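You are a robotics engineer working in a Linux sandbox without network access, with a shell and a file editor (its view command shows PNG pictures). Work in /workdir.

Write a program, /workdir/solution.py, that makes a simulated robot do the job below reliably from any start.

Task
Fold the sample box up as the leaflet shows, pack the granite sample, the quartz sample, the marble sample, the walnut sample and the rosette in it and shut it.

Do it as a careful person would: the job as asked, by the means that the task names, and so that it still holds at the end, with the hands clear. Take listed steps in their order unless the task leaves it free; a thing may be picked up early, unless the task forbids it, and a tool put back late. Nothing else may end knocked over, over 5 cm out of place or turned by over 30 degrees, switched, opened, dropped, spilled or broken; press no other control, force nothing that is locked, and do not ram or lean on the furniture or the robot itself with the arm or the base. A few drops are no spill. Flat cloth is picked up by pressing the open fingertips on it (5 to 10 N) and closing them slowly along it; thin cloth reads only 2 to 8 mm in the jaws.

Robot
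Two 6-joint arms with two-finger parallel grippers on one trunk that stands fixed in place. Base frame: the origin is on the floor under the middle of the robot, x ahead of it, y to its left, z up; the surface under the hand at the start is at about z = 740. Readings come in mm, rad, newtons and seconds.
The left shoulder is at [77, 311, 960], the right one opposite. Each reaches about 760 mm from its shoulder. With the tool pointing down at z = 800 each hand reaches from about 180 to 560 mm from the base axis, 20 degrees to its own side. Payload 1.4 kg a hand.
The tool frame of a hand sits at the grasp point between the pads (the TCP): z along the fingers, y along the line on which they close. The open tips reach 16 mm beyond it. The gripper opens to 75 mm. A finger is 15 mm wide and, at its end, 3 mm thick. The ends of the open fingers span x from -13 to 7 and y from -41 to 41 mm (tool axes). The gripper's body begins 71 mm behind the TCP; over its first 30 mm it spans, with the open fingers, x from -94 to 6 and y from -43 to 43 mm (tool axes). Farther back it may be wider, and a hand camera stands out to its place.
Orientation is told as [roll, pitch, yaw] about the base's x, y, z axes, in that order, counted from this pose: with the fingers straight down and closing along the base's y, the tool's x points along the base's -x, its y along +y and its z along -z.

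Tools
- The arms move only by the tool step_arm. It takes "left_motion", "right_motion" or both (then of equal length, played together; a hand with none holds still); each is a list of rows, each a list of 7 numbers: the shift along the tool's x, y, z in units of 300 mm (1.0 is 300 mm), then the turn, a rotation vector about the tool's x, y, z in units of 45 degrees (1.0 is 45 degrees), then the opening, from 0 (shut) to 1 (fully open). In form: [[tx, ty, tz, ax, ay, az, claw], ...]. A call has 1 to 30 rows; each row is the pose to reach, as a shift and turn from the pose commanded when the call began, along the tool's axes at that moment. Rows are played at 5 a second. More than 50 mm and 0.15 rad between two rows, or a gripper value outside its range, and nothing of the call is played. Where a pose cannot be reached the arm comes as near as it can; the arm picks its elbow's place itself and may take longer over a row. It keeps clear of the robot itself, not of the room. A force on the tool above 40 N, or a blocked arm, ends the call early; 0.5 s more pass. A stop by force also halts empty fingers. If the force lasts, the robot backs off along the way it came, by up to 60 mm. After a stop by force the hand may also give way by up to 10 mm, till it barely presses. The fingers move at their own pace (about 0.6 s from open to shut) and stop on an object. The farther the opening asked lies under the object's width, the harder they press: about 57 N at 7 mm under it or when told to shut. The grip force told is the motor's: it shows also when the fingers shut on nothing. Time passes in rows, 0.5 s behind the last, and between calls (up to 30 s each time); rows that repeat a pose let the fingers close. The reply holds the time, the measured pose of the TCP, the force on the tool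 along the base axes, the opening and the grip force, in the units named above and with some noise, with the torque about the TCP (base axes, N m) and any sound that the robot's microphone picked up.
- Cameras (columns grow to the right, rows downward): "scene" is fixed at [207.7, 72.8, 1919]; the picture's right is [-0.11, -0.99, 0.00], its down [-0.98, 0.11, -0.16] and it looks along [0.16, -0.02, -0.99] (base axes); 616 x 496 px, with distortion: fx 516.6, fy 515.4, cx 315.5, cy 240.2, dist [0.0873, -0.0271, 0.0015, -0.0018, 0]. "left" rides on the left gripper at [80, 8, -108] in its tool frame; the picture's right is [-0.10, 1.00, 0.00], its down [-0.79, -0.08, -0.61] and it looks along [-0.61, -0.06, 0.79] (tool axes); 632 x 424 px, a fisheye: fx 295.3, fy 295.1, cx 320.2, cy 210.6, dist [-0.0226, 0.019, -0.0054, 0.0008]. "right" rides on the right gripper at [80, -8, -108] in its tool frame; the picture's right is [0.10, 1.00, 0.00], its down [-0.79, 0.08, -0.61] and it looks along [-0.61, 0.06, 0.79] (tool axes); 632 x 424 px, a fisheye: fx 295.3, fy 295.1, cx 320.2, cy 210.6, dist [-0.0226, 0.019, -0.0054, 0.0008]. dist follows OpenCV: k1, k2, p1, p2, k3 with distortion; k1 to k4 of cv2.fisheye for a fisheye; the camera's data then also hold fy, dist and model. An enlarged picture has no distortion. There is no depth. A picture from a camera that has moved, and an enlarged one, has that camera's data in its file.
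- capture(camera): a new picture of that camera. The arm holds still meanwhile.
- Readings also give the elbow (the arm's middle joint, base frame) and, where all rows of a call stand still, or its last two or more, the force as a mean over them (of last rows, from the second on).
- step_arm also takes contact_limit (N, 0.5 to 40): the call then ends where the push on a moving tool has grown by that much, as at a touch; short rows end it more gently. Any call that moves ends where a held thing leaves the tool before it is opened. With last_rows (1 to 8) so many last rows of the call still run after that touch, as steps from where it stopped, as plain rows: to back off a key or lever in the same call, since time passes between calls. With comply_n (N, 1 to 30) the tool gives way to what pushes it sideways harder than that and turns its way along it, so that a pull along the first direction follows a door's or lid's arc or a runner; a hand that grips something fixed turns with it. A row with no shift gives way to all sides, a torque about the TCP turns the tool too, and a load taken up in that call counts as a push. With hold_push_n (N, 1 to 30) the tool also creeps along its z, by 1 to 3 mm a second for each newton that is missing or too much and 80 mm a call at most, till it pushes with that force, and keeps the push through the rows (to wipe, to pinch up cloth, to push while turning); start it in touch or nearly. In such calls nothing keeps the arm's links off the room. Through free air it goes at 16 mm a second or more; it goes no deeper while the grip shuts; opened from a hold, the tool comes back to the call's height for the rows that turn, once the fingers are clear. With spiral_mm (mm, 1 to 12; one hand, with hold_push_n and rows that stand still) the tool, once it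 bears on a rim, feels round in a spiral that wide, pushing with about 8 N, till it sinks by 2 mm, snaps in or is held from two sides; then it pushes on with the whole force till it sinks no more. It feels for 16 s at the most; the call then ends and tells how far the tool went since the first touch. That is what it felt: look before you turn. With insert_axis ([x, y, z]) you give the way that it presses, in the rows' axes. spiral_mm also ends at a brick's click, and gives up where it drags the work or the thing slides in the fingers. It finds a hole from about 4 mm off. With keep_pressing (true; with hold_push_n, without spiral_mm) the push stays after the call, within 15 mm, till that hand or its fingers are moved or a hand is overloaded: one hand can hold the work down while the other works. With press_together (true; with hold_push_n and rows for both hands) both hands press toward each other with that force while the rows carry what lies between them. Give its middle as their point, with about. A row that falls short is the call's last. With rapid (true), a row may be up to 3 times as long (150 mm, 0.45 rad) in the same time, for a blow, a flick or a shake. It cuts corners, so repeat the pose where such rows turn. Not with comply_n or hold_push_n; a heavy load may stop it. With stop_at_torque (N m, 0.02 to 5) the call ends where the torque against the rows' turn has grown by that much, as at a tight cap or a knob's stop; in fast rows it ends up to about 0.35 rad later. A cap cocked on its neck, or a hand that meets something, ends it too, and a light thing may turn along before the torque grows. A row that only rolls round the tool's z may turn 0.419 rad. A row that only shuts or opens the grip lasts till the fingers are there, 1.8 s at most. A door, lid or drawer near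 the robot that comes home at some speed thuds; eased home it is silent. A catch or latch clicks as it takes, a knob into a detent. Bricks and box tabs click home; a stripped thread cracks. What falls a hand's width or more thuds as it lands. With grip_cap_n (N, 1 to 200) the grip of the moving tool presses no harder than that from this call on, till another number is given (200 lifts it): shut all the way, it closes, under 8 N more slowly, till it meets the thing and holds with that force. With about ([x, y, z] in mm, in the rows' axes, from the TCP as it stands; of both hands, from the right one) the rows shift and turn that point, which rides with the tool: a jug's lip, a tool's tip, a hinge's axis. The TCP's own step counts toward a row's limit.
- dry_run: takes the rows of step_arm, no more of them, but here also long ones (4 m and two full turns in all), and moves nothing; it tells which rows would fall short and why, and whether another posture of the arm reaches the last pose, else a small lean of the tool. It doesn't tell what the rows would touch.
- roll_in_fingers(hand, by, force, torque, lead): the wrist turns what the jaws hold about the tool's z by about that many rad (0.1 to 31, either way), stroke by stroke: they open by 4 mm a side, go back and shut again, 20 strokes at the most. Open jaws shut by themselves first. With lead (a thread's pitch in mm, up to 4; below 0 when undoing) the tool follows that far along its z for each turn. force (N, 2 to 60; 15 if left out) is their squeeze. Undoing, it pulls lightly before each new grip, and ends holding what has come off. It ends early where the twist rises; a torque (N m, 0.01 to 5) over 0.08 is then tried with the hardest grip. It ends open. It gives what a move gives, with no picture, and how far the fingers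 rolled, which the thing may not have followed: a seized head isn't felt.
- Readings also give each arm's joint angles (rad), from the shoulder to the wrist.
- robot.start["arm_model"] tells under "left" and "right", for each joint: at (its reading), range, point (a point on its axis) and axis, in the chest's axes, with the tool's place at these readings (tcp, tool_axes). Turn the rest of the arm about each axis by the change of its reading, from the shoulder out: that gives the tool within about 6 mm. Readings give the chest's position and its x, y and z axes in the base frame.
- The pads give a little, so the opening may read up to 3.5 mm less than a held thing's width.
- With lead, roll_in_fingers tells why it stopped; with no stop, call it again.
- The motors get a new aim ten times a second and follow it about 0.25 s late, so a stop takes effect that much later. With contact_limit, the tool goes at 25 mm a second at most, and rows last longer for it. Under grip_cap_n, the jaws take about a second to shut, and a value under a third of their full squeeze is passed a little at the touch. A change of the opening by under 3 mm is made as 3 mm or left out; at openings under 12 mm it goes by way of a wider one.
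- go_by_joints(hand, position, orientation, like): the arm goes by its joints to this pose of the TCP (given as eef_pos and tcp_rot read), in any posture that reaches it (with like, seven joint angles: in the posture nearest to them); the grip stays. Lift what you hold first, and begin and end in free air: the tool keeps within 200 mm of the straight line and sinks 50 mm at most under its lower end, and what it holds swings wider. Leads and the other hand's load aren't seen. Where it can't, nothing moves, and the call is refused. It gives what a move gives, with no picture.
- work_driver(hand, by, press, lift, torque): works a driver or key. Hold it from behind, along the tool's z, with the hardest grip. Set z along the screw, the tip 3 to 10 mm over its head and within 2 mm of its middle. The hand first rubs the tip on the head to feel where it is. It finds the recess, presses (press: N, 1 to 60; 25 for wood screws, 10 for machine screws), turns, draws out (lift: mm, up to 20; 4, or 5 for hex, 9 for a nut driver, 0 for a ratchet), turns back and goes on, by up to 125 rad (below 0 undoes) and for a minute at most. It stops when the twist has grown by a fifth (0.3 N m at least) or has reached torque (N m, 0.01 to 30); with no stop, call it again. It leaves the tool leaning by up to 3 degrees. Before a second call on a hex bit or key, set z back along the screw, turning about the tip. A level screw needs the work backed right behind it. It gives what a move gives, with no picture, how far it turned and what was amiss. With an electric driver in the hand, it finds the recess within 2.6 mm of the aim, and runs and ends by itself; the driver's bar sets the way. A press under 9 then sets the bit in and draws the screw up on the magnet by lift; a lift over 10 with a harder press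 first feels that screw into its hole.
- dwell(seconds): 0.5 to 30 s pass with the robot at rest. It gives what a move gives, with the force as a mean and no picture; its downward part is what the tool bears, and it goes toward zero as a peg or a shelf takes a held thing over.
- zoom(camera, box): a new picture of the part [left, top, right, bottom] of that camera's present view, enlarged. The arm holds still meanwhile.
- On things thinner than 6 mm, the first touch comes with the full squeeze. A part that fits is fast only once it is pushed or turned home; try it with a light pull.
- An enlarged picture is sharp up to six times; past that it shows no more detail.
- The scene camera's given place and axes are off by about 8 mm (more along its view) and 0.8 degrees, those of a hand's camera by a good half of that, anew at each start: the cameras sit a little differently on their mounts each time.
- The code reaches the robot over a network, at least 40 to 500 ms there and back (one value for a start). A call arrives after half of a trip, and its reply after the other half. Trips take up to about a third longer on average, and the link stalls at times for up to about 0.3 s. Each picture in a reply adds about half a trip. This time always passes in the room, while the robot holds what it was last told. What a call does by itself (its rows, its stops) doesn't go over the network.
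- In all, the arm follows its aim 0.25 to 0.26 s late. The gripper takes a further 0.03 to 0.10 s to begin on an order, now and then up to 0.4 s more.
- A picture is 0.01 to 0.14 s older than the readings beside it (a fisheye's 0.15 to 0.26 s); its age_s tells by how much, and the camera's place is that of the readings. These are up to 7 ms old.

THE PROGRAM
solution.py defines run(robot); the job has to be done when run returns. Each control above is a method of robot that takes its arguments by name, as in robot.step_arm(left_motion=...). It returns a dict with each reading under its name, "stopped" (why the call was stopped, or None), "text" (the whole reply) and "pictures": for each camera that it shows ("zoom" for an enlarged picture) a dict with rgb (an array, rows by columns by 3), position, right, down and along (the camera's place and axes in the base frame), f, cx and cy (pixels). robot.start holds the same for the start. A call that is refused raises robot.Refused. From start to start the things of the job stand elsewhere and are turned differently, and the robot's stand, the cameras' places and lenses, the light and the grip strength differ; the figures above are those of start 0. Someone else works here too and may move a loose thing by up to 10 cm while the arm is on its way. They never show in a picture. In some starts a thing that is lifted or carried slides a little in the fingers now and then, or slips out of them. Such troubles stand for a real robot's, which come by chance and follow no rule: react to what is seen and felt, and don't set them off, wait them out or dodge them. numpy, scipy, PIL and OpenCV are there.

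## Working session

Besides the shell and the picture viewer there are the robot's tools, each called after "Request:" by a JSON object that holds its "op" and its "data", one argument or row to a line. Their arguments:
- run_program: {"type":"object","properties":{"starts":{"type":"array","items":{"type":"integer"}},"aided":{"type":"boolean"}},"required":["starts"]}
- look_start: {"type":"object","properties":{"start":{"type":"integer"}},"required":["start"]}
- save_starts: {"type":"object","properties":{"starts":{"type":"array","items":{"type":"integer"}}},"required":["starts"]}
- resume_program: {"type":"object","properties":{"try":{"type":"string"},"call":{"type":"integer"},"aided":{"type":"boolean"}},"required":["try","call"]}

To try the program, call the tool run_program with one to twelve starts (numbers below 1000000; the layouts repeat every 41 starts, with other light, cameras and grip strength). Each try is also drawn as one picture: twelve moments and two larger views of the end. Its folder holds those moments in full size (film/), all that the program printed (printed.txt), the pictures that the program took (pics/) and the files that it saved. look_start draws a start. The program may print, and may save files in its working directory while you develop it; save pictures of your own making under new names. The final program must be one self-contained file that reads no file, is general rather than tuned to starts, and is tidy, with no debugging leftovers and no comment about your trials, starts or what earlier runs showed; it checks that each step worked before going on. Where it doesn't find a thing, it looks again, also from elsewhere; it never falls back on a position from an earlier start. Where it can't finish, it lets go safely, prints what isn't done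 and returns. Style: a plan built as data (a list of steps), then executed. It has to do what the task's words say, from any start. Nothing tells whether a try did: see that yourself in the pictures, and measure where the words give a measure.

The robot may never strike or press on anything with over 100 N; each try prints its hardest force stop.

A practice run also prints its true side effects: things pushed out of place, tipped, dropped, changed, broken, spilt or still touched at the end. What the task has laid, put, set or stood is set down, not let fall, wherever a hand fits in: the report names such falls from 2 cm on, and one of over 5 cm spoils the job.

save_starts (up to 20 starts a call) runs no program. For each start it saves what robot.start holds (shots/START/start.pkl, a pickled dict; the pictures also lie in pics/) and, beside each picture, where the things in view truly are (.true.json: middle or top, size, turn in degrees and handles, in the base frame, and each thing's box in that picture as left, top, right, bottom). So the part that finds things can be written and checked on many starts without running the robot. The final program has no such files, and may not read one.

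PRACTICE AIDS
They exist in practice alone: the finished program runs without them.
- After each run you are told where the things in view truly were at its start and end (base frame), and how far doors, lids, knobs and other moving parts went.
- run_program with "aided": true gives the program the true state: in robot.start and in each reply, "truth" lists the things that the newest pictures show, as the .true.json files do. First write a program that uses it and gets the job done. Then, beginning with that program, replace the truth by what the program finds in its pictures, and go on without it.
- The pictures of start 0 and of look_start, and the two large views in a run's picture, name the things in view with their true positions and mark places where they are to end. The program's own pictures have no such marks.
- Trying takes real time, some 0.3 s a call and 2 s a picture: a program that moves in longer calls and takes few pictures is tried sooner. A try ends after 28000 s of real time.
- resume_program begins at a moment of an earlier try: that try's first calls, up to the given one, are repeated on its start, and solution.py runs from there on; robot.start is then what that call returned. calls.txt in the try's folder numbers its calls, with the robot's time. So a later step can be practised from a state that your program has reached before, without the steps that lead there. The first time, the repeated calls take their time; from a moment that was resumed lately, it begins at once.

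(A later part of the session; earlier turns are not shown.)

```bash
cd /workdir; cat src/f_room.py; cat src/dev.py
```

```text
# -------------------------------------------------------------------- room
# Room is counted in mm; a degree that a joint has left counts as two.

HAND_BALLS = np.array([(-44, 0, -105, 48), (85, 0, -120, 26), (40, 0, -112, 26), (-15, 0, -35, 24), (-62, 0, -52, 32),
                       (-85, 52, -70, 22), (-85, -52, -70, 22), (-5, 48, -62, 22), (-5, -48, -62, 22)], float)
BALL_RADII = np.r_[HAND_BALLS[:, 3], 44, 46, 53, 40, 45, 68]
CHEST = vec(-60, -410, 845), vec(172, 410, 918)
LEAFLET = vec(0, -210, -150), vec(297, 210, 0)    # in its own frame: x up the board, z out of its face
SAMPLE_RADIUS = 40.0
TIGHT, ROOMY = 3.0, 25.0
HOME = vec(400, -30, 225)                         # where both hands reach the box best: x, y, yaw


def balls(hand, q):
    """The middles of balls that cover the hand and the forearm."""
    points, axes = joint_axes(hand, q)
    elbow, wrist, knuckle = (points[..., i, :] for i in (2, 3, 4))
    links = [knuckle - 56 * axes[..., 4, :], knuckle, wrist + (knuckle - wrist) / 6] + [wrist + k * (elbow - wrist) for k in (0.33, 0.6, 0.9)]
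    return np.concatenate([tool_at(hand, q).spread(HAND_BALLS[:, :3]), np.stack(links, -2)], -2)


def outside(points, low, high):
    d = np.maximum(low - points, points - high)
    return norm(np.maximum(d, 0)) + np.minimum(d.max(-1), 0)


def through(eye, points, low, high):
    """Whether the lines of sight to these points pass through a block."""
    ray = points - eye + 1e-6
    a, b = (low - eye) / ray, (high - eye) / ray
    first, last = np.minimum(a, b).max(-1), np.maximum(a, b).min(-1)
    return (first < last) & (first < 1) & (last > 0)


def apart(a, b):
    """The gap between two arms' balls."""
    return (norm(a[..., :, None, :] - b[..., None, :, :]) - BALL_RADII[:, None] - BALL_RADII).min((-1, -2))


def off_hand(points, gap, solid=False):
    """How far points, given in the tool's frame, lie from the hand; if `solid`, also from the space between its fingers."""
    x, y, z = points[..., 0], np.abs(points[..., 1]), points[..., 2]
    flare, thick = np.interp(z, (-52, -35, 16), (-98, -57, -6)), np.interp(z, (-55, -12, 16), (25, 8, 3))
    finger = np.max([x - 6, 0.7 * (flare - x), z - 16, -71 - z, gap / 2 - y - 99 * solid, y - gap / 2 - thick], 0)
    wrist = np.maximum(np.hypot(x + 44, y) - 40, np.abs(z + 160) - 60)
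    return np.min([finger, wrist, outside(points, vec(-94, -43, -101), vec(6, 43, -71)),
                   outside(points, vec(0, -32, -130), vec(102, 32, -92))], 0)


class Choice:
    """The kinds of one stroke, with the room that each has among the panels at these sets of angles."""

    def __init__(self, strokes, *states):
        self.strokes, self.first = strokes, strokes[0]
        keys = [s.keys() for s in strokes]
        self.poses = Pose.stack([Pose.stack([k.pose for k in way]) for way in keys])
        self.pushes = np.array([[k.wrench(k.pose) for k in way] for way in keys]).reshape(len(keys), -1, 2, 3)
        self.gaps = np.array([[k.gap or 0.0 for k in way] for way in keys])
        self.cost = np.array([s.cost for s in strokes])
        card = {}
        for touches in {s.touches for s in strokes}:
            points = np.concatenate([np.zeros((0, 3))] + [card_points(angles, touches) for angles in states])
            card[touches] = np.r_[points[points[:, 2] > 6], [(0, 0, -999)]]
        camera = self.poses.spread(np.array([(102, y, -92) for y in (-32, 32)]))[..., 2].min((1, 2))
        gaps = [off_hand(self.poses[i].inv().spread(card[s.touches]), self.gaps[i, :, None]).min() for i, s in enumerate(strokes)]
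        self.clear = np.minimum(2 * camera - 10, 10 + 3 * (np.array(gaps) - self.first.slack))


class Act:
    """A stroke of one hand and what the other hand does meanwhile."""

    def __init__(self, angles, main, *helping):
        moved = {**angles, **main[0].moves}
        self.choices = [Choice(main, angles)] + [Choice(strokes, angles, moved) for strokes in helping]


class Cast:
    """A hand for an act, and which kind of each of its strokes to take."""

    def __init__(self, score=-99.0, room=-99.0, hand=None, picks=()):
        self.score, self.room, self.hand, self.picks = score, room, hand, picks


class Scene:
    """What is known of the table and the things on it."""

    def __init__(self, arms):
        self.arms = arms
        self.corners = self.edge = self.leaflet = self.box = None    # the table's corners, and its near edge
        self.angles = dict.fromkeys(PANELS, 0.0)
        self.samples, self.packed = {}, {}    # poses on the table, and in the frame of the box
        self.slips = 0                        # how often in a row a rim has slipped from the fingers
        self.refused = []                     # poses that a hand has failed to get to
        self.tabs_home = False

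    def off_furniture(self, points):
        return np.minimum(outside(points, *CHEST), outside(self.leaflet.inv() @ points, *LEAFLET) if self.leaflet else 999)

    def behind_leaflet(self, eye, points):
        board = self.leaflet.inv()
        return through(board @ eye, board @ points, LEAFLET[0] * (1, 1, 0) - 8, LEAFLET[1] + 8)

    def off_samples(self, points, without=()):
        """The level distance from the samples on the table, for points that are low enough to meet them."""
        gaps = [norm(points[..., :2] - place.p[:2]) - SAMPLE_RADIUS for name, place in self.samples.items() if name not in without]
        return np.where(points[..., 2] < TABLE_Z + 35, np.min(gaps + [np.full(points.shape[:-1], 999.0)], 0), 999.0)

    def box_room(self, boxes):
        points = boxes.spread(few_card_points(self.angles))
        return np.minimum(np.min([self.off_furniture(points), self.off_samples(points), points[..., 0] - 125], (0, -1)),
                          -outside(boxes.p[..., :2], *self.corners) - 45)

    def aims(self, hand, poses, pushes):
        """The joint angles that are commanded for the tool to exert these wrenches at these poses."""
        q = joints_for(hand, poses)
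        return q - self.arms[hand].offset + GIVE * joint_torques(hand, q, pushes.reshape(q.shape))

    def swept(self, choice, hand, box, picks):
        """The arm's balls at each key, both where it is and where it aims."""
        poses = box @ choice.poses[picks]
        return balls(hand, np.stack([joints_for(hand, poses), self.aims(hand, poses, choice.pushes[picks] @ box.R.T)], -2))

    def arm_room(self, hand, q):
        return np.minimum(2 * joint_room(q - self.arms[hand].offset), (self.off_furniture(balls(hand, q)) - BALL_RADII).min(-1))

    def room(self, choice, hand, frames, on_box=True):
        """The room of each kind of a stroke (rows) in each of the frames (columns)."""
        room = np.full((len(choice.strokes), len(frames.p)), -50.0)
        for i in np.flatnonzero(choice.clear > 0) if hand in choice.first.hands else ():
            poses = frames[:, None] @ choice.poses[i]
            q = joints_for(hand, poses)
            room[i] = 2 * joint_room(q).min(1)
            near = room[i] > 0
            if not near.any():
                continue
            poses, q = poses[near], q[near]
            pushes = (choice.pushes[i] @ np.swapaxes(frames.R[near, None], -1, -2)).reshape(q.shape)
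            rooms = [self.arm_room(hand, q), 2 * joint_room(self.aims(hand, poses, pushes)) + 6,
                     choice.strokes[i].firmness(hand, poses, pushes, self.slips)]
            if on_box:
                rooms += [np.where(poses.p[..., 2] < TABLE_Z + 30, poses.p[..., 0] - self.edge - choice.gaps[i] / 2, 99),
                          self.off_samples(poses.p) - choice.gaps[i] / 2 + 15]
            room[i, near] = np.minimum(np.min(rooms, (0, 2)), min(choice.clear[i], ROOMY)) - 12 * self.refusals(poses[:, 0])
        return room

    def refusals(self, poses):
        return sum((norm(poses.p - pose.p) < 30) & ((poses.R * pose.R).sum((-1, -2)) > 2.9) for pose in self.refused)

    def promise(self, act, boxes):
        """The best score that the act's main stroke has with the box at each of these poses."""
        main = act.choices[0]
        return np.max([np.where(r > TIGHT, r - main.cost[:, None], -50) for r in (self.room(main, h, boxes) for h in HANDS)], (0, 1))

    def cast(self, act, box, on_box=True):
        best, main = Cast(), act.choices[0]
        for hand in HANDS:
            other, room = OTHER[hand], self.room(main, hand, box[None], on_box)[:, 0]
            order = [i for i in np.argsort(main.cost - room)[:8] if room[i] > 0]
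            helping = []
            for choice in act.choices[1:] if order else ():
                own = self.room(choice, other, box[None])[:, 0]
                able = np.flatnonzero(own >= min(own.max(), 0.1))
                helping.append((able, own[able], choice.cost[able], self.swept(choice, other, box, able)))
            for i in order:
                body, picks, least, cost = self.swept(main, hand, box, i), [i], room[i], main.cost[i]
                for (able, own, costs, others), keys in zip(helping, main.first.beside) if least - cost > best.score else ():
                    own = np.minimum(np.minimum(own, max(least, 15)), apart(others[:, :, None], body[keys]).min((1, 2, 3)) - 4)
                    j = np.argmax(np.where(own > TIGHT, own - costs / 2, own - 50))
                    picks, least, cost = picks + [able[j]], min(least, own[j]), cost + costs[j] / 2
                score = least - cost - 30 * (least < TIGHT)
                if score > best.score and len(picks) == len(act.choices):
                    best = Cast(score, least, hand, picks)
        return best

    def sample_room(self, name, points):
        """How far a sample at these points would lie from everything else."""
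        card = self.box @ card_points(self.angles)
        card = norm(points[..., None, :2] - card[card[:, 2] < TABLE_Z + 60, :2]).min(-1) - 15
        return np.min([self.off_samples(points, (name,)), self.off_furniture(points + 20 * UP), card, -outside(points[..., :2], *self.corners)], 0) - SAMPLE_RADIUS

    def whereabouts(self):
        return {**self.samples, **{name: self.box @ place for name, place in self.packed.items()}}

    def sample_rooms(self, name, strokes, hand):
        """The room that each of these strokes has on a sample."""
        choice, places = Choice(strokes), self.whereabouts()
        room = self.room(choice, hand, places[name][None], False)[:, 0]
        things = np.concatenate([self.box @ card_points(self.angles, ["floor"])] + [p @ sample_points(n) for n, p in places.items() if n != name])
        for i in np.flatnonzero(room > 0):
            room[i] = min(room[i], 3 * off_hand((places[name] @ choice.poses[i]).inv().spread(things), choice.gaps[i, :, None], True).min())
        return room

    def stowed(self, name):
        """Whether a sample lies in the box, out of the way of the wings and the flap."""
        return name in self.packed and outside((self.packed[name] @ sample_points(name))[:, :2], *HOLD).max() < 1

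    def place_for(self, name):
        """The spot in the box nearest to a sample's own place that leaves room round it; on another sample if there is none."""
        half, others = vec(*SAMPLES[name][:2]) / 2, {n: p for n, p in self.packed.items() if n != name}
        spots = np.array(list(product(range(-64, 65, 2), range(-44, 45, 2))), float)
        room = -outside(spots, HOLD[0] + half, HOLD[1] - half) + 2
        reach = half + 5 * (np.array(["x", "y"]) == PLACES[name][2])
        for other, place in others.items():
            room = np.minimum(room, outside((place @ sample_points(other))[:, :2] - spots[:, None], -reach, reach).min(1))
        if room.max() < 1:
            lowest = min(others.values(), key=lambda place: place.p[2] + norm(place.p[:2]) / 20)
            return Pose((*np.clip(lowest.p[:2], HOLD[0] + half + 4, HOLD[1] - half - 4), lowest.p[2] + 20))
        merit = np.minimum(room, 7) - 99 * (room < 1) - norm(spots - PLACES[name][:2]) / 4
        return Pose((*spots[merit.argmax()], CARD))

    def grips(self, name):
        """The best way to take a sample and to set it down in the box, or None."""
        takes, puts = Take.kinds(name), Put.kinds(name, self.place_for(name))
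        rooms = zip(takes, self.sample_rooms(name, takes, "left")), zip(puts, self.room(Choice(puts, self.angles), "left", self.box[None])[:, 0])
        pairs = [(min(a, 15) + min(b, 15) - take.cost, take, put) for (take, a), (put, b) in product(*rooms)
                 if take.tilt == put.tilt and a > TIGHT and b > 0]
        return max(pairs, key=lambda pair: pair[0])[1:] if pairs else None

    def berth(self, name, boxes):
        """How far the box keeps from a sample on the table at each of these poses."""
        return norm(boxes.spread(few_card_points(self.angles))[..., :2] - self.samples[name].p[:2]).min(-1) - SAMPLE_RADIUS

    def sliding(self, name, least_y):
        """The hand and the slide that bring a sample nearest to where it is handy and beyond `least_y`, or None."""
        def awkward(p):
            reach = norm((p - SHOULDER["left"])[..., :2])
            return np.maximum(np.abs(reach - 370) - 80, 0) + np.maximum(310 - p[..., 0], 0) + np.maximum(least_y - p[..., 1], 0)

        place, slides = self.samples[name], Slide.kinds(name)
        ways = place.p + np.array([place.R @ s.way * s.length for s in slides])[:, None] * np.linspace(0.2, 1, 5)[:, None]
        free = self.sample_room(name, ways).min(1) > min(0, self.sample_room(name, place.p) - 1)
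        gain = awkward(place.p) - awkward(ways[:, -1]) - [s.cost for s in slides]
        able = np.flatnonzero(free & (gain > 0))
        options = [(gain[i] + 5 * min(room, 15), hand, slides[i]) for hand in HANDS if len(able)
                   for i, room in zip(able, self.sample_rooms(name, [slides[i] for i in able], hand)) if room > TIGHT]
        return max(options, key=lambda option: option[0])[1:] if options else None

    def handles(self):
        """The grips for carrying; a side that is set upright would press the back wall down with its ear."""
        raised = self.angles["back wall"] > 12
        grips = [s for side in SIDES for s in Pinch.kinds(side + " side", self.angles, (0, 80) if raised else (78, 92)) if s.rest > 45]
        for grip in grips:
            grip.cost += 5 * raised * (grip.angle - grip.rest)
        return grips

    def carrying(self, handles, act, wishes, berths):
        """How to carry the box to where the act, and if it can be the wished ones, have room, and the samples that
        are named in `berths` have so much round them: [(hand, handle, poses)]."""
        here = vec(*self.box.p[:2], self.box.yaw())
        cells = np.stack(np.meshgrid(30.0 * np.arange(-11, 12), 35.0 * np.arange(-12, 13), 15.0 * np.arange(24), indexing="ij"), -1) + here
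        boxes, start = on_table(*np.moveaxis(cells, -1, 0)), (11, 12, 0)
        free = (np.abs(cells[..., 0] - 420) < 200) & (np.abs(cells[..., 1] + 50) < 330)
        free[[0, -1]] = free[:, [0, -1]] = False
        free[start] = True
        leeway = np.full(free.shape, -99.0)
        leeway[free] = self.box_room(boxes[free])
        free &= leeway > min(-3, leeway[start] - 1)
        handles = Choice(handles, self.angles)
        room = np.zeros((1 + 2 * len(handles.strokes), *free.shape), np.float32)
        room[0, free] = ROOMY
        room[1:, free] = np.concatenate([self.room(handles, h, boxes[free]) for h in HANDS])
        able = room > 1
        node = np.full(able.shape, -1)
        node[able] = np.arange(able.sum())
        held = able.copy()
        held[0] = False
        links = [(np.broadcast_to(node[0], able.shape)[held], node[held], 4 + np.r_[0, handles.cost, handles.cost][np.nonzero(held)[0]] / 8)]
        for step in list(product((-1, 0, 1), repeat=3))[:13]:
            beside = np.roll(node, step, (1, 2, 3))
            both = held & (beside >= 0) & (handles.first.turns or step[2] == 0)
            links.append((node[both], beside[both], np.full(both.sum(), 0.25 * norm(step))))
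        a, b, length = (np.concatenate(column) for column in zip(*links))
        tight = np.maximum(9 - room[able], 0) / 8 + (np.maximum(12 - leeway, 0) * held)[able] / 10
        graph = csr_matrix((length + tight[a] + tight[b], (a, b)), (able.sum(),) * 2)
        effort, before = csgraph.dijkstra(graph, False, node[0][start], return_predecessors=True)
        ends = np.flatnonzero(np.isfinite(effort[:free.sum()]) & (leeway[free] > min(12, leeway[start] - 1)))
        places, away = boxes[free][ends], cells[free][ends] - HOME
        bonus = np.minimum(leeway[free][ends], 35) / 6 - effort[ends] - norm(away[:, :2]) / 80 - np.abs(wrap(away[:, 2])) / 30
        bonus += sum(np.minimum(self.berth(name, places) - least, 0) for name, least in berths.items())
        bonus += np.minimum((room[1:, free] > 8).sum(0), 12)[ends] / 4
        acts, weights = [act] + wishes, [act.choices[0].first.weight] + [0.7 ** k / 2 for k in range(len(wishes))]
        promise = [self.promise(a, places) for a in acts]
        bound = bonus + weights[0] * promise[0] + sum(w * np.maximum(p, -5) for w, p in zip(weights[1:], promise[1:]))
        best, end = -np.inf, None
        for k in np.argsort(-bound)[:250]:
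            if bound[k] <= best or promise[0][k] < -40:
                break
            total = bound[k]
            for a, w, p in zip(acts, weights, promise):
                if total > best and len(a.choices) > 1 and p[k] > -40:
                    cast, floor = self.cast(a, places[k]), -np.inf if a is act else -5
                    total += w * (max(cast.score if cast.room > TIGHT else -np.inf, floor) - max(p[k], floor))
            if total > best:
                best, end = total, ends[k]
        if end is None:
            return None
        path, spots = [], np.argwhere(able)
        while end >= 0:
            path, end = [spots[end]] + path, before[end]
        count = len(handles.strokes)
        return [(HANDS[(layer - 1) // count], handles.strokes[(layer - 1) % count], [boxes[tuple(s[1:])] for s in run])
                for layer, run in groupby(path, lambda s: s[0]) if layer]


# ---- development helpers
import pickle, os, time, traceback
np.set_printoptions(precision=1, suppress=True, linewidth=200)
SHORT = {'right side': 'RS', 'left side': 'LS', 'right front ear': 'RFE', 'left front ear': 'LFE', 'right back ear': 'RBE', 'left back ear': 'LBE',
         'front wall': 'FW', 'wall top': 'WT', 'inner wall': 'IW', 'back wall': 'BW', 'lid': 'LID', 'lid flap': 'FLAP', 'right lid wing': 'RW', 'left lid wing': 'LW'}
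def log(*a):
    with open('log.txt', 'a') as f: print(*a, file=f)
def truth_line(reply):
    return ' '.join('%s=%.0f' % (SHORT[t['name'][11:]], t['now']) for t in reply.get('truth', []) if t['name'][11:] in SHORT and abs(t['now']) > 1.5)
class Counter:
    def __init__(self, robot, n=0):
        self._r, self.n, self.start, self.Refused, self.last = robot, n, robot.start, robot.Refused, robot.start
    def __getattr__(self, name):
        def call(**kw):
            try:
                r = getattr(self._r, name)(**kw)
            finally:
                self.n += 1
            self.last = r
            odd = [l for l in r["text"].split("\n") if not l.startswith("stopped") and name in ('step_arm', 'go_by_joints', 'dwell') and not l.startswith(('time_s', 'left_', 'right_', 'chest ')) and 'joints allow a turn' not in l and 'stops so far' not in l]
            if odd or r['stopped']: log('    <%d %s %s %d rows: %s | %s>' % (self.n, name, [k[0] for k in kw if 'motion' in k], len(kw.get('left_motion') or kw.get('right_motion') or ()), str(r["stopped"])[:60], " / ".join(odd)[:70]))
            return r
        return call
class _P(pickle.Pickler):
    def persistent_id(self, o):
        if isinstance(o, Counter): return 'robot'
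        if isinstance(o, BoxShape): return 'shape'
        if (isinstance(o, type) or callable(o)) and globals().get(getattr(o, '__name__', '')) is o and getattr(o, '__module__', '') == __name__: return o.__name__
def save_state(job, note='', *things):
    robot = job.body.robot; coming, job.coming = job.coming, []
    for v in job.lenses.values(): v.rgb = np.zeros(v.rgb.shape[:2] + (0,))
    _P(open('state_%d.pkl' % robot.n, 'wb')).dump((job,) + things); job.coming = coming
    log('[%d t=%.0f cpu=%.0f] %s' % (robot.n, robot.last.get('time_s', -1), time.process_time(), note))
def load_state(robot, run, call):
    robot = Counter(robot, call)
    class U(pickle.Unpickler):
        def persistent_load(self, i): return robot if i == 'robot' else None if i == 'shape' else globals()[i]
    out = U(open('/workdir/runs/%s/state_%d.pkl' % (run, call), 'rb')).load(); out[0].shape = BoxShape(out[0].scene)
    return out if len(out) > 1 else out[0]
def true_box(truth):
    T = {t['name']: t for t in truth}
    if 'sample box' not in T: return None
    return on_table(*T['sample box']['centre'][:2], T['sample box']['yaw'])
class DevJob(Job):
    fix, detail = None, False
    def look(self, hand):
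        s = super().look(hand); r = self.body.robot.last; self.truth = r.get('truth', []); self.shot = self.body.robot.n; sc = self.scene
        _P(open('look_%03d.pkl' % self.shot, 'wb')).dump(dict(picture={k: v for k, v in r['pictures'][hand].items() if k != 'rgb'}, hand=hand, truth=self.truth, scene=sc, doubt=self.doubt, fix=self.fix))
        return s
    def off(self):
        B = true_box(self.truth)
        if B is None or self.fix is None: return ''
        d = (self.fix @ B).inv() @ self.scene.box
        return 'err %.0f,%.0f/%.1f' % (*d.p[:2], d.yaw())
    def survey(self):
        super().survey(); B = true_box(self.body.robot.start.get('truth') or self.truth); sc = self.scene
        self.fix = B and sc.box @ B.inv()
        log('survey box', sc.box.p, '%.0f' % sc.box.yaw(), 'fix', B and sc.box.p - B.p, 'leaflet', sc.leaflet.p, '%.0f' % sc.leaflet.yaw(), 'table', *sc.corners, [a.offset for a in self.arms.values()])
    def hunt(self, sights=()):
        super().hunt(sights); log('  #%d hunt' % self.shot, *['%s %s' % (n[:3], state_of(p)[:3].round()) for n, p in self.scene.samples.items()])
    def inspect(self, hand, *outcomes, alone=True):
        expected = outcomes[0] if outcomes else ()
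        try:
            out = super().inspect(hand, *outcomes, alone=alone)
        except Trouble:
            log('  #%d LOST' % self.shot, truth_line(self.body.robot.last)); raise
        T = {t['name'][11:]: t['now'] for t in self.truth if 'now' in t}; A = self.scene.angles
        log('  #%d inspect x%d box %s %s' % (self.shot, len(out), state_of(self.scene.box)[:3].round(), self.off()),
            *['%s=%.0f%s' % (SHORT[n], A[n], '(%.0f%s)' % (T[n], '!' * int(abs(T[n] - A[n]) > 5)) if n in T else '') for n in JOINTED if n in expected or abs(T.get(n, A[n]) - A[n]) > 5 or (not T and abs(A[n]) > 1)])
        return out
    def glance(self, sight):
        box = self.scene.box; ok = super().glance(sight); d = box.inv() @ self.scene.box
        log('  #%d glance %s %s moved %.0f,%.0f/%.1f %s' % (self.shot, sight.arm.name[0], 'ok' if ok else 'FAILED', *d.p[:2], d.yaw(), self.off()))
        return ok
    def spot(self, sights, name, place, *a):
        out = super().spot(sights, name, place, *a); T = {t['name']: t for t in self.truth}
        log('  #%d spot %s' % (self.shot, name[:3]), out and (out.p - place.p)[:2], out and name in T and self.fix and 'err %s' % (out.p - self.fix @ vec(*T[name]['centre']))[:2], T.get(name, {}).get('centre'))
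        return out
    def grip_as_seen(self, sight, name, put):
        before = put.grip; super().grip_as_seen(sight, name, put); log('  held', name[:3], 'w %.1f' % sight.arm.width, put.grip.p - before.p, np.degrees(log_rot(put.grip.R @ before.R.T)))
    def carry(self, hand, pick, boxes):
        log('  carry', hand[0], type(pick).__name__, '%.0f' % getattr(pick, 'angle', 0), state_of(boxes[0])[:3].round(), '->', state_of(boxes[-1])[:3].round()); return super().carry(hand, pick, boxes)
    def slide(self, name, *a):
        out = super().slide(name, *a); log('  slide', name, a, out); return out
    def begin(self, step):
        detail, self.detail = self.detail, False; hand, strokes = super().begin(step); self.detail = detail
        log('  begin', hand[0], *['%s(%s)' % (type(s).__name__, ','.join('%s=%.0f' % (k[:4], v) for k, v in vars(s).items() if isinstance(v, (int, float)) and k not in ('cost', 'lead'))) for s in strokes[:2]])
        return hand, strokes
    def play(self, hand, way, box=None, cap=200):
        stop = super().play(hand, way, box, cap); a, F = self.arms[hand], self.scene.box
        with open('moves.txt', 'a') as f:
            print(self.body.robot.n, hand[0], 'tip', F.inv() @ (a.pose @ TIP), 'goal', F.inv() @ (a.goal @ TIP), 'F', F.R.T @ a.force, 'w %.1f/%.0f g %.0f' % (a.width, a.gap, a.grip), stop or '', file=f)
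        if self.detail and len(way) + (way[-1].pose is not None) > 1: self.note(hand)
        return stop
    def note(self, hand, text='', w=230):
        r = self.body.robot.zoom(camera=hand, box=[320 - w, 424 - w * 1.34 - 60, 320 + w, 424 - 60]); log('    #%d %s %s: %s' % (self.body.robot.n, hand[0], text, truth_line(r)))
    def take_on(self, step):
        i = 29 - len(self.coming)
        save_state(self, 'step %d %s%s' % (i, step.title, ' (try %d)' % (self.tried + 1) if self.tried else ''))
        self.detail = isinstance(step, self.detailed)
        try: super().take_on(step)
        except Exception as e:
            log('  FAULT %r' % e, '' if isinstance(e, Trouble) else traceback.format_exc()[-900:]); raise
        finally: self.detail = False
    def let_go(self):
        log('  let go'); super().let_go()
DevJob.detailed = (ShutStep,)
def dev_run(job, first=None):
    try:
        if first is None: work(job)
        else: print([s.title for s in execute(job, make_plan(side_order(job.scene))[first:])]); job.park()
    except Exception as e:
        log('CRASH', traceback.format_exc()[-1200:]); print('crash', repr(e)[:80])
    save_state(job, 'END')
```

```bash
cd /workdir; cat src/c_box.py; sed -n 330,679p src/e_strokes.py
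```

```text
# ----------------------------------------------------------------- the box
# Box frame: origin on the table under the middle of the floor, y toward the lid, z up.

CARD = 3.0
HALF_OUTLINE = [
    (36.5, -188.6), (37.7, -191.5), (68.9, -191.5), (70.7, -188.6), (90.7, -188.6), (94.2, -133.8), (97.6, -133.6),
    (97.4, -79.3), (100.2, -79.3), (100.2, -138), (135.8, -138), (145.8, -118), (146, -79.2), (147.8, -79.2),
    (147.8, 79.2), (146, 79.2), (145.8, 118), (135.8, 138), (100.2, 138), (100.2, 79.2), (97.2, 79.2), (97, 134),
    (93, 134), (92.9, 140), (100.8, 141.7), (110.7, 148.4), (119, 157.9), (127.9, 171.5), (135.3, 187.5),
    (135.3, 263.7), (93.2, 279.7), (93, 287), (87.7, 287), (75.7, 330)]


def mirrored(half):
    return np.array(half + [(-x, y) for x, y in half[::-1]], float)


OUTLINE = mirrored(HALF_OUTLINE)
SLOTS = [np.array([(s * 34.7, -77.4), (s * 34.7, -72.5), (s * 71.9, -72.5), (s * 71.9, -77.4)])[::s] for s in (1, -1)]


def edge_points(polygons, step=5.0, shortest=8.0):
    """Points along the sides of anticlockwise polygons, with their outward normals."""
    points, normals = [], []
    for polygon in polygons:
        for a, b in zip(polygon, np.roll(polygon, -1, 0)):
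            length = np.linalg.norm(b - a)
            if length >= shortest:
                n = max(1, int((length - 4) / step))
                d = (b - a) / length
                points.append(a + np.outer(2 + (np.arange(n) + 0.5) / n * (length - 4), d))
                normals.append(np.tile([d[1], -d[0]], (n, 1)))
    return np.concatenate(points), np.concatenate(normals)


class Panel:
    """A panel as it lies in the flat blank: its parent, a point of its crease, the way out from there, its corners."""

    def __init__(self, parent, crease, out, corners, spread=45.0, width=None):
        self.parent, self.crease, self.out = parent, vec(*crease, CARD / 2), vec(*out, 0)
        self.axis = np.cross(self.out, UP)
        corners = np.array(corners, float)
        area = (corners[:, 0] * np.roll(corners[:, 1], -1) - corners[:, 1] * np.roll(corners[:, 0], -1)).sum()
        self.corners = corners if area > 0 else corners[::-1]
        self.width = np.median(np.sort((self.corners - crease) @ out)[-2:]) if width is None else width
        self.grips = (-spread, 0, spread)
        low, high = corners.min(0) + 8, corners.max(0) - 4
        inside = [p for p in np.mgrid[low[0]:high[0]:16, low[1]:high[1]:16].reshape(2, -1).T
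                  if cv2.pointPolygonTest(np.float32(corners), tuple(p), False) > 0]
        flat = np.array([*self.corners, *edge_points([self.corners], 12)[0], *inside])
        self.points = np.c_[flat, np.full(len(flat), CARD / 2)]
        self.few = np.r_[self.points[:len(corners)], self.points[len(corners)::4]]

    def frame(self, along=0.0):
        """On the table under the crease: x outward, y along the crease."""
        return Pose(self.crease * (1, 1, 0) - along * self.axis, np.c_[self.out, -self.axis, UP])


PANELS = {
    "floor": Panel(None, (0, 0), (0, 1), mirrored([(96.5, -81.6), (96.5, 81.6)])),
    "front wall": Panel("floor", (0, -81.6), (0, -1), mirrored([(97.5, -132.6), (97.5, -81.6)])),
    "wall top": Panel("front wall", (0, -132.6), (0, -1), mirrored([(93.8, -139.5), (94.2, -132.6)])),
    "inner wall": Panel("wall top", (0, -139.5), (0, -1), mirrored(HALF_OUTLINE[:5] + [(93.8, -139.5)]), 15, 49.1),
    "back wall": Panel("floor", (0, 81.6), (0, 1), mirrored([(97.1, 81.6), (97.1, 132.6)])),
    "lid": Panel("back wall", (0, 132.6), (0, 1), mirrored([(93, 132.6), (93, 285.7)])),
    "lid flap": Panel("lid", (0, 285.7), (0, 1), mirrored([(88, 285.7), (75.7, 330)]), 30)}
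SIDES = {"right": 1, "left": -1}
for side, s in SIDES.items():
    PANELS[side + " side"] = Panel("floor", (s * 96.5, 0), (s, 0), [(s * x, y) for x, y in (
        (96.5, -78), (147.8, -78), (147.8, 78), (96.5, 78))])
    for end, e in (("front", -1), ("back", 1)):
        PANELS[f"{side} {end} ear"] = Panel(side + " side", (s * 123, e * 78), (0, e), [(s * x, e * y) for x, y in (
            (100.2, 78), (100.2, 138), (135.8, 138), (145.8, 118), (146, 78))])
    PANELS[side + " lid wing"] = Panel("lid", (s * 92.4, 225), (s, 0), [(s * x, y) for x, y in (
        [(92.4, 140)] + HALF_OUTLINE[24:30] + [(92.4, 280)])], 20)


def fold(angles):
    """Where each panel's flat coordinates get to with the creases at these angles (numbers or arrays)."""
    poses = {}
    for name, panel in PANELS.items():
        R = about(panel.axis, angles.get(name, 0.0))
        turn = Pose(panel.crease - R @ panel.crease, R)
        poses[name] = poses[panel.parent] @ turn if panel.parent else turn
    return poses


def card_points(angles, without=()):
    poses = fold(angles)
    return np.concatenate([poses[name] @ panel.points for name, panel in PANELS.items() if name not in without])


def few_card_points(angles):
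    return np.concatenate([pose @ PANELS[name].few for name, pose in fold(angles).items()])


# Each sample's length, width and height, and its place in the box: x, y and the axis along which the fingers close.
SAMPLES = {"granite sample": (50, 50, 20), "quartz sample": (50, 50, 20), "marble sample": (50, 50, 20),
           "walnut sample": (70, 45, 19), "rosette": (56, 56, 20)}
PLACES = {"granite sample": (-58, 34, "y"), "quartz sample": (58, 34, "y"), "marble sample": (0, 34, "y"),
          "walnut sample": (-40, -30, "y"), "rosette": (42, -30, "x")}    # x, y and the way the fingers close
HOLD = vec(-89, -67), vec(89, 72)                                         # the floor that wings and flap leave free
LATCHED = {"front wall": 89.5, "wall top": 79.0, "inner wall": 100.0, "right side": 89.0, "left side": 89.0,
           "right front ear": 90.0, "left front ear": 90.0}               # the angles that the tabs keep


def latched(angles):
    """Only the tabs keep the front wall and the sides upright."""
    return angles["front wall"] > 80 and min(angles["right side"], angles["left side"]) > 83


def sample_points(name):
    """Points round the top of a sample, in its own frame."""
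    length, width, height = SAMPLES[name]
    return np.array([(x * length / 2, y * width / 2, height) for x, y in product(np.linspace(-1, 1, 5), repeat=2)])
        R = upright(toward + self.end * self.camera, np.interp(angle, (50, 105), (self.lean, 30)), toward)
        return To(tool(place, R), 0, [(push * (normal - vec(0.7 * self.end, 0, 0)), TIP)], **how)

    def fork(self):
        return [self.at(self.rest, 8, 45), self.at(self.rest, 8, speed=80)]

    def bend(self):
        way = np.linspace(self.rest, self.TOP, 8)
        return [self.at(a, push=np.interp(a, (self.rest, 70, 95), (0, 2.5, 4.5)), speed=80) for a in way] + [To(rows=2)]

    def leave(self):
        return [self.at(self.TOP - 5, push=2), self.at(60), self.at(55, 10), self.at(55, 10, 45), self.at(55, 10, 80)]

    def keys(self):
        return [self.at(self.rest, 8, 80)] + self.fork() + self.bend()[-2:-1]


class Pinch(Stroke):
    """Pinches a side from above at an angle, to carry the box or to set the side upright."""

    turns, slack = True, 5.0

    def __init__(self, name, angles, along, side, tilt, angle):
        self.frame, self.side, self.tilt = PANELS[name].frame(along), side, tilt
        self.name, self.rest, self.angle = name, angles[name], max(angle, min(angles[name], 90))
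        self.touches = (name, *(n for n in PANELS if PANELS[n].parent == name and angles[n] < 30))
        self.cost = abs(tilt) / 3 + abs(along) / 30 + abs(self.angle - self.rest) / 8

    @classmethod
    def kinds(cls, name, angles, upright, places=(-50, -18, 18, 50)):
        return [cls(name, angles, *how) for how in product(places, (1, -1), (-15, 0, 15, 30), upright)]

    def at(self, angle=None, gap=0.0, out=0.0, press=0.0, **how):
        place = vec(0, 0, CARD / 2 + out) + ry(-(angle or self.angle)) @ vec(47, 0, 0)
        return To(tool(place, across(90 - self.angle, self.side, self.tilt), vec(0, 0, 0)), gap, [(-press * UP, TIP)], **how).placed(self.frame)

    def land(self, press=0.0):
        return [self.at(self.rest, 44, speed=100), self.at(gap=6, rows=4), self.at(), self.at(press=press, rows=3)]

    def bear(self):
        return self.at(out=2)

    def leave(self):
        slack = (self.rest + self.angle) / 2
        return [self.at(rows=2), self.at(slack, 44, rows=3), self.at(slack, 44, 60)]

    def keys(self):
        return [self.at(self.rest, 44, 60), self.at(self.rest, 44), self.at()]


class Drag(Stroke):
    """Both open fingertips pressed on the floor of the box, to draw it along while no side stands."""

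    PRESS = 9.0
    turns = False

    def __init__(self, place, turn, tilt):
        self.place, self.R, self.cost = vec(*place, CARD), rz(turn) @ across(0, 1, tilt), abs(tilt) / 3

    @classmethod
    def kinds(cls):
        return [cls(*how) for how in product(((-45, 0), (45, 0), (0, 50)), range(0, 360, 45), (-15, 0, 15))]

    def at(self, height=-1.0, press=PRESS, **how):
        return To(tool(self.place + height * UP, self.R), 70, [(-press * UP, TIP)], **how)

    def land(self):
        return [self.at(8, 0), self.at(press=0, speed=50), self.at(rows=4)]

    def bear(self):
        return self.at(speed=70)

    def leave(self):
        return [self.at(press=0, rows=3), self.at(65, 0)]

    def keys(self):
        return [self.at(65, 0), self.at()]


class Roll(Stroke):
    """One finger stands the front wall up and backs it; the other rolls the inner wall down over the ears.
    The palm then presses the tabs into their slots."""

    LEVER, PALM_TILT, SHARES, weight = 35.0, -28.0, (0.45, 0.87), 2.5
    touches = ("front wall", "wall top", "inner wall", "right front ear", "left front ear", "right side", "left side")
    moves = {"front wall": 93, "inner wall": 64, "right front ear": 105, "left front ear": 105, "right back ear": 85, "left back ear": 85}
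    beside = [slice(0, 4), slice(3, 4), slice(3, 4), slice(3, 5), slice(4, 7)]

    def __init__(self, angles, side, along, tilt):
        self.side, self.along, self.tilt, self.rest = side, side * along, tilt, min(angles["front wall"], 60)
        self.lead, self.cost = 0.0, abs(tilt) / 5

    @classmethod
    def kinds(cls, angles):
        return [cls(angles, s, a, t) for s in (1, -1) for a in (42, 58) for t in (-12, 0, 12)]

    def firmness(self, hand, poses, pushes, slips):
        return np.interp(yielding(hand, joints_for(hand, poses), pushes)[1], self.SHARES, (4, 22))

    def at(self, y, z, lean, gap, back=(0, 0), lead=(0, 0), tilt=None, speed=80, **how):
        """The backing pad's tip is at (y, z); `back` and `lead` are the two fingers' forces."""
        tips = [vec(0, k * self.side * gap / 2, 16) for k in (1, -1)]
        pose = tool(vec(self.along, y + self.lead, z), rz(-90) @ across(lean, self.side, self.tilt if tilt is None else tilt), tips[0])
        return To(pose, gap, [(vec(0, *f), tip) for f, tip in zip((back, lead), tips)], speed, **how)

    def behind(self, angle, clear=0.0, out=0.0, gap=OPEN, **how):
        along, normal = vec(-cos(angle), sin(angle)), vec(sin(angle), cos(angle))
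        force = 0.08 * (angle - self.rest) * normal
        return self.at(*(vec(-81.6, 1.5) + (38 + out) * along - (1.5 + clear) * normal), 65, gap, force, **how)

    def land(self):
        return [self.behind(self.rest, 10, 62), self.behind(self.rest, 14, 30, speed=150), self.behind(self.rest, 12)]

    def stand(self):
        return [self.behind(a) for a in np.linspace(self.rest, 86, 6)]

    def beak(self, gap=24, load=1.0):
        return self.at(-84, 40, 65 - 8 * load, gap, (4 + 1.2 * load, -3.5 * load), (0, -9 * load), rows=4)

    def over(self, height, lean, gap, back=0.0, press=0.0, reach=LEVER, **how):
        """The leading tip is over the inner wall, `reach` inside the front wall."""
        return self.at(reach - 81.6 - gap * cos(lean), height - gap * sin(lean), lean, gap, (back, 0), (0, -press), **how)

    def roll(self):
        return [self.at(-84, 40, 60, 48, (4, -1), rows=4), self.over(80, 48, 56, 4, rows=3), self.over(66, 40, 49, 4, 3, rows=3),
                self.over(62, 38, 48, 2, 9, rows=3)]

    def push(self, height, press):
        """The fork narrows as it sinks, so that the leading tip stays on the inner wall's face."""
        lean, gap = np.interp(height, (35, 55), (8, 15)), np.interp(height, (25, 35, 45, 55), (20, 28, 34, 38))
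        return self.at(-84.5, height - gap * sin(lean), lean, gap, lead=(0, -press), tilt=self.PALM_TILT, rows=4)

    def palm(self, height, press=0.0, gap=0.0, **how):
        corner, pose = vec(-80, 0, -71), tool(vec(self.along, -77.5, 0), rz(-90) @ across(0, self.side, self.PALM_TILT))
        return To(pose.shifted(UP * (56 + height - (pose @ corner)[2])), gap, [(-press * UP, corner)], **how)

    def leave(self):
        return [self.palm(0), self.palm(2, gap=70, rows=3), self.palm(30, gap=70), self.at(-116, 90, 10, 70)]

    def keys(self):
        return (self.land()[::2] + [self.stand()[-1], self.beak(), self.roll()[-1], self.push(55, 30)]
                + [self.palm(0, 30, 12), self.leave()[-1]])


class Press(Roll):
    """The palm alone, on a wall whose tabs are not yet home."""

    SHARES, moves = (0.75, 0.95), {}

    @classmethod
    def kinds(cls, angles):
        return [cls(angles, s, a, 0) for s in (1, -1) for a in (42, 58)]

    def land(self):
        return self.leave()[-2::-1]

    def keys(self):
        return [self.palm(45, gap=70), self.palm(0, 30, 12), self.leave()[-1]]


def lid_point(back, opening, along, depth=0.0):
    """A point `along` the lid from its hinge and `depth` under it; `opening` is the lid's slope above the rim."""
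    return (vec(0, 81.6, 1.5) + 51 * vec(0, cos(back), sin(back)) + along * vec(0, -cos(opening), sin(opening))
            - depth * vec(0, sin(opening), cos(opening)))


SHUT_FINGERS = np.array([(x, y, -z) for z in np.arange(0, 36.0) for x in (6, -6 - z) for y in (-3 - z / 5.6, 3 + z / 5.6)])


def back_wall_at(angles, opening):
    """A push on the lid brings the back wall upright before the lid's own crease gives."""
    return min(angles["back wall"] + 0.9 * (180 - angles["back wall"] - angles["lid"] - opening), 90)


class Swing(Stroke):
    """Shut fingers reach behind one edge of the lid and swing it over till it is ajar."""

    INSET, AJAR, LEVERS, BEHIND = 24.0, 23.0, (92, 72), 12.0
    firmer = 0.0    # how much harder than usual the creases push back
    touches = ("back wall", "lid", "lid flap", "right lid wing", "left lid wing")
    moves = {"back wall": 90, "lid": 90 - AJAR}

    def __init__(self, angles, end, lean, turn, camera, lever):
        self.angles, self.end, self.lean, self.turn, self.camera, self.lever = dict(angles), end, lean, turn, camera, lever
        self.start = 180 - angles["back wall"] - angles["lid"]
        self.cost = abs(lean - 45) / 4 + abs(turn) / 8 + (max(self.LEVERS) - lever) / 4

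    @classmethod
    def kinds(cls, angles):
        return [cls(angles, *how) for how in product((1, -1), (35, 45, 55), (-30, -15, 0, 15), (-90, -135, 180), cls.LEVERS)]

    def at(self, opening, clear=0.0, away=(0, 0, 0), press=0.0, counter=0.0, speed=100, **how):
        toward = 90 - self.end * (90 - self.turn)
        R = upright(toward + self.end * self.camera, np.interp(opening, (40, 100), (30, self.lean)), toward)
        normal, fingers = rx(-opening) @ UP, SHUT_FINGERS @ R.T
        sunk = (fingers @ normal)[fingers[:, 0] * self.end < self.INSET + 1.5].min()
        place = lid_point(back_wall_at(self.angles, opening), opening, self.lever, sunk - 1.5 - clear)
        return To(tool(place + (vec(92.4 - self.INSET, 0, 0) + away) * (self.end, 1, 1), R), 0,
                  [(-press * normal - vec(0, counter, 0), TIP)], speed, **how)

    def fork(self):
        return [self.at(self.start, self.BEHIND, (35, 0, 0), speed=150), self.at(self.start, self.BEHIND)]

    def bend(self):
        return [self.at(a, press=2) for a in np.linspace(self.start, min(self.start, 55), 5)]

    def lower(self, opening):
        return [self.at(opening, press=2 + self.firmer, speed=30, rows=2), To(rows=2)]

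    def hold(self):
        return self.at(22, press=3 + self.firmer, counter=1.5, rows=6)

    def tuck(self):
        return [self.at(8, press=6.5 + self.firmer, counter=1, speed=30), To(rows=2)]

    def press(self):
        return [to for press in (8, 13) for to in (self.at(0, press=press, speed=30), To(rows=4))] + [self.at(0)]

    def opening(self, tip):
        """The lid's slope, as the place of the fingertips on it tells."""
        slopes = np.arange(-20, 100, 4.0)
        return np.interp(0, [(rx(-a) @ UP) @ (self.at(a).pose @ TIP - tip) for a in slopes], slopes)

    def leave(self):
        return [self.at(45), self.at(65), self.at(80, 6), self.at(80, 10, (60, 0, 30))]

    def keys(self):
        return [self.at(self.start, 12, (55, -15, 45)), self.fork()[-1], self.at(80), self.at(self.AJAR), self.leave()[-1]]


class Prop(Swing):
    """Holds the back wall steep by the lid, so that the back ears slide in along it while the sides come upright."""

    AJAR, LEVERS, BEHIND = 98.0, (50,), 17.0

    def bend(self):
        return [self.at(a, press=np.interp(a, (self.AJAR, 130), (1.2, 0))) for a in np.linspace(self.start, self.AJAR, 5)]

    def leave(self):
        return [self.at(115), self.at(125, 6), self.at(125, 10, (55, -15, 45))]

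    def keys(self):
        return [self.at(self.start, 12, (55, -15, 45)), self.fork()[-1], self.at(self.AJAR)]


class Guide(Stroke):
    """Shut fingertips hold the box by the top of its front wall, and then push the flap in over it."""

    TOP, IN, HIGH = -75.0, -69.0, 61.0
    touches = ("front wall", "wall top", "inner wall", "right front ear", "left front ear", "lid", "lid flap")

    def __init__(self, along, side, lean, tilt):
        self.along, self.R = along, rz(-90) @ across(lean, side, tilt)
        self.cost, self.lead = abs(along) / 15 + abs(lean - 22) / 4 + abs(tilt) / 6, np.zeros(3)

    @classmethod
    def kinds(cls):
        return [cls(*how) for how in product((-30, 0, 30), (1, -1), (16, 22, 30), (-15, 0, 15, 30))]

    def at(self, y=TOP, z=56.0, push=(0, 0, 0), speed=60, **how):
        return To(tool(vec(self.along, y, z) + self.lead, self.R), 0, [(vec(*push), TIP)], speed, **how)

    def land(self):
        return [self.at(z=64, speed=100), self.at(rows=3), self.at(push=(0, 0, -9), rows=3)]

    def make_way(self):
        return [self.at(z=60, rows=3), self.at(-108, 64)]

    def push_in(self, deeper=0):
        return self.at(self.IN + deeper, self.HIGH, (0, 3.0, 0), speed=40, rows=4)

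    def leave(self):
        return [self.at(-88, 68), self.at(-112, 115, speed=150)]

    def keys(self):
        return [self.at(-112, 115), self.land()[-1], self.push_in()]


class Take(Stroke):
    """Grips a sample across its width, in the sample's frame."""

    FORCE, TILTS = 35, (0, 12, 22)

    def __init__(self, name, quarter, tilt, spare=25):
        self.width, self.tilt, self.wide = SAMPLES[name][1], tilt, min(SAMPLES[name][1] + spare, OPEN)
        turn = rz(90 * quarter)
        self.grip = tool(turn @ vec(0, -3 * sin(tilt), 4 + 6 * sin(tilt)), turn @ across(0, 1, tilt))
        self.cost = abs(tilt - 10) / 6 + (25 - spare) / 2

    @classmethod
    def kinds(cls, name):
        quarters = (1, 3) if SAMPLES[name][0] > SAMPLES[name][1] else range(4)
        return [cls(name, *how) for how in product(quarters, cls.TILTS, (25, 11))]

    def at(self, height, gap=0.0, **how):
        return To(self.grip.shifted(height * UP), gap, [], **how)

    def keys(self):
        return [self.at(68, self.wide), self.at(0, self.wide)]


class Put(Take):
    """Sets a sample down at a place in the box."""

    hands = ("left",)

    def __init__(self, name, place, quarter, tilt):
        super().__init__(name, quarter, tilt)
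        self.place, self.grip = place, place @ self.grip

    @classmethod
    def kinds(cls, name, place=None):
        place = place or Pose((*PLACES[name][:2], CARD))
        return [cls(name, place, *how) for how in product((1, 3) if PLACES[name][2] == "y" else (0, 2), cls.TILTS)]

    def keys(self):
        return [self.at(65, self.width), self.at(0, self.width + 6)]


class Slide(Stroke):
    """The shut fingers lean over a sample, bear on its far top edge or on its top, and draw it along; in the sample's frame."""

    def __init__(self, name, heading, length, camera, lean, on_top):
        half, self.way = vec(*SAMPLES[name][:2]) / 2, vec(cos(heading), sin(heading), 0)
        self.length, self.R = length, upright(heading + camera, lean, heading)
        under = np.sign(-self.R[2, 1])
        if on_top:
            back, self.touch, self.press, self.cost = -10, vec(0, 3 * under, 16), 6.0, 12
        else:
            back, self.touch = (half / (np.abs(self.way[:2]) + 1e-6)).min() + 2, vec(0, 5.5 * under, 16 - min(10 / cos(lean), 16))
            self.press, self.cost = 3.0, abs(wrap(heading, 90)) / 2
        self.place = UP * SAMPLES[name][2] - back * self.way
        self.cost += abs(lean - 40) / 5 + length / 40

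    @classmethod
    def kinds(cls, name):
        leans = [(25, False), (40, False), (55, False), (62, False), (25, True), (40, True), (52, True)]
        return [cls(name, *how, *lean) for how in product(range(0, 360, 15), (40, 75, 110, 150), (90, -90)) for lean in leans]

    def at(self, along, height=0.0, press=0.0, **how):
        return To(tool(self.place + along * self.way + height * UP, self.R, self.touch), 0, [(-press * UP, self.touch)], **how)

    def draw(self):
        return [self.at(-4, 8), self.at(-2, 0, self.press, speed=40), self.at(self.length, 0, self.press, speed=80), To(rows=2)]

    def leave(self):
        return [self.at(self.length - 5, 6), self.at(self.length - 15, 55)]

    def keys(self):
        return [self.at(-4, 50), self.at(-4), self.at(self.length), self.leave()[-1]]
```

```bash
cd /workdir; cat tmp/rl.py tmp/fx.py; ls runs | tail -30; grep -h "hunt" runs/114_start73/log.txt | cut -c1-200; grep -n "spot\|step 2[4-9]" runs/114_start73/log.txt | cut -c1-160 | head -40
```

```text
# run-log loader: L = Looks('100_start43'); d = L.load(591); d['sight']
import sys, glob, pickle, os
sys.path.insert(0, '/workdir')
import solution as S
from solution import *
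class U(pickle.Unpickler):
    def find_class(self, m, n): return Exception if n == 'Refused' else super().find_class(m, n)
    def persistent_load(self, i): return None if i in ('robot', 'shape') else getattr(S, i)
class Looks:
    def __init__(s, run):
        s.dir = '/workdir/runs/' + run
        s.calls = sorted(int(f.split('_')[-1][:-4]) for f in glob.glob(s.dir + '/look_*.pkl'))
        pics = sorted((f for f in glob.glob(s.dir + '/pics/*.png') if 'zoom' not in f and '/000_' not in f), key=lambda f: int(os.path.basename(f).split('_')[0]))
        s.pics = dict(zip(s.calls, pics[-len(s.calls):]))
    def load(s, n):
        d = U(open(s.dir + '/look_%03d.pkl' % n, 'rb')).load()
        d['picture']['rgb'] = cv2.imread(s.pics[n])[..., ::-1].copy(); arms = d['scene'].arms
        d['sight'] = Sight(d['picture'], arms[d['hand']], arms[OTHER[d['hand']]])
        d['now'] = {t['name'][11:]: t['now'] for t in d['truth'] if 'now' in t}
        return d
    def state(s, n): return U(open(s.dir + '/state_%d.pkl' % n, 'rb')).load()[0]
def overlay(sight,shape,state,k=1,tol=1.2):
    im=cv2.resize(sight.rgb[...,::-1].copy(),None,fx=k,fy=k,interpolation=cv2.INTER_CUBIC)
    o=shape.outline(state[None],sight.pose.p); m,kind=merits(sight,*o,tol); uv=sight.project(o[0][0])
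    for u,mm,kk in zip(uv,m[0],kind[0]):
        if kk: cv2.circle(im,(int((u[0]+.5)*k*16-8),int((u[1]+.5)*k*16-8)),20,((0,200,0) if mm>.4 else (0,0,255)) if kk!=WEAK else ((255,200,0) if mm>.3 else (255,0,255)),-1,cv2.LINE_AA,4)
    return im
def brief(state): return ' '.join('%s=%.0f' % (SHORT[n], a) for n, a in zip(JOINTED, state[6:]) if abs(a) > 1.5)
from rl import *
import time,re
def load(run,n):
    job=Looks(run).state(n); sc=job.scene; job.shape=BoxShape(sc)
    for k,v in (('refused',[]),('tabs_home',False)):
        if not hasattr(sc,k): setattr(sc,k,v)
    return job,sc
def show(legs):
    print(legs and [(h[0],state_of(b[0])[:3].round(),state_of(b[-1])[:3].round(),len(b)) for h,_,b in legs])
109_start46
109_start51
109_start53
109_start54
109_start55
109_start56
109_start57
109_start58
109_start62
109_start63
109_start67
109_start74
110_start67
111_start67
112_start67
113_start67
114_start65
114_start66
114_start68
114_start69
114_start70
114_start71
114_start72
114_start73
114_start75
114_start76
114_start77
114_start78
115_start69
115_start76
  #63 hunt wal [433. 170.  53.] qua [536. 137. -12.] mar [302. 123.  29.] ros [427. 327. -46.] gra [625. 216. -28.]
170:[529 t=-1 cpu=337] step 24 pack the granite sample
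174:  #540 spot gra [-3.1 -0.1] err [320.3  94.4] [292.0, 125.0, 750.0]
175:  #543 spot gra [ 4.6 -0.1] err [178.8 128.1] [292.0, 125.0, 750.0]
177:[543 t=-1 cpu=343] step 24 pack the granite sample (try 2)
178:  #545 spot gra [2.  1.3] err [180.8 129.4] [292.0, 125.0, 750.0]
180:[550 t=1580 cpu=344] step 24 pack the granite sample (try 3)
181:  #554 spot gra [-0.4  5.1] err [180.4 134.5] [292.0, 125.0, 750.0]
184:  #565 spot gra [0.  0.8] err [ 121.3 -150.7] [292.0, 125.0, 750.0]
185:[565 t=-1 cpu=344] step 25 pack the quartz sample
186:  #567 spot qua [0.5 2.7] err [-0.7  3.2] [527.0, 145.0, 750.0]
189:  #579 spot qua [-1.6  0.6] err [-1.6 -1.1] [331.0, -101.0, 753.0]
190:[579 t=-1 cpu=345] step 26 pack the marble sample
191:  #581 spot mar [ 1.6 -1.2] err [-119.5  151.4] [416.0, -24.0, 753.0]
194:  #593 spot mar [-4.8 -2.2] err [-49.2 -41.1] [416.0, -24.0, 753.0]
195:[593 t=-1 cpu=346] step 27 pack the walnut sample
196:  #595 spot wal [0.8 2.5] err [-0.6  2.7] [423.0, 176.0, 749.0]
199:  #608 spot wal [0.7 1.6] err [-1.  -1.2] [362.0, 13.0, 752.0]
200:[608 t=-1 cpu=347] step 28 pack the rosette
201:  #610 spot ros [-2.4  3.2] err [-3.3  7.2] [413.0, 329.0, 750.0]
204:  #622 spot ros [ 7.4 -7.7] err [ 3.3 -7.3] [305.0, -45.0, 753.0]
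205:[622 t=-1 cpu=347] step 29 shut the lid
```

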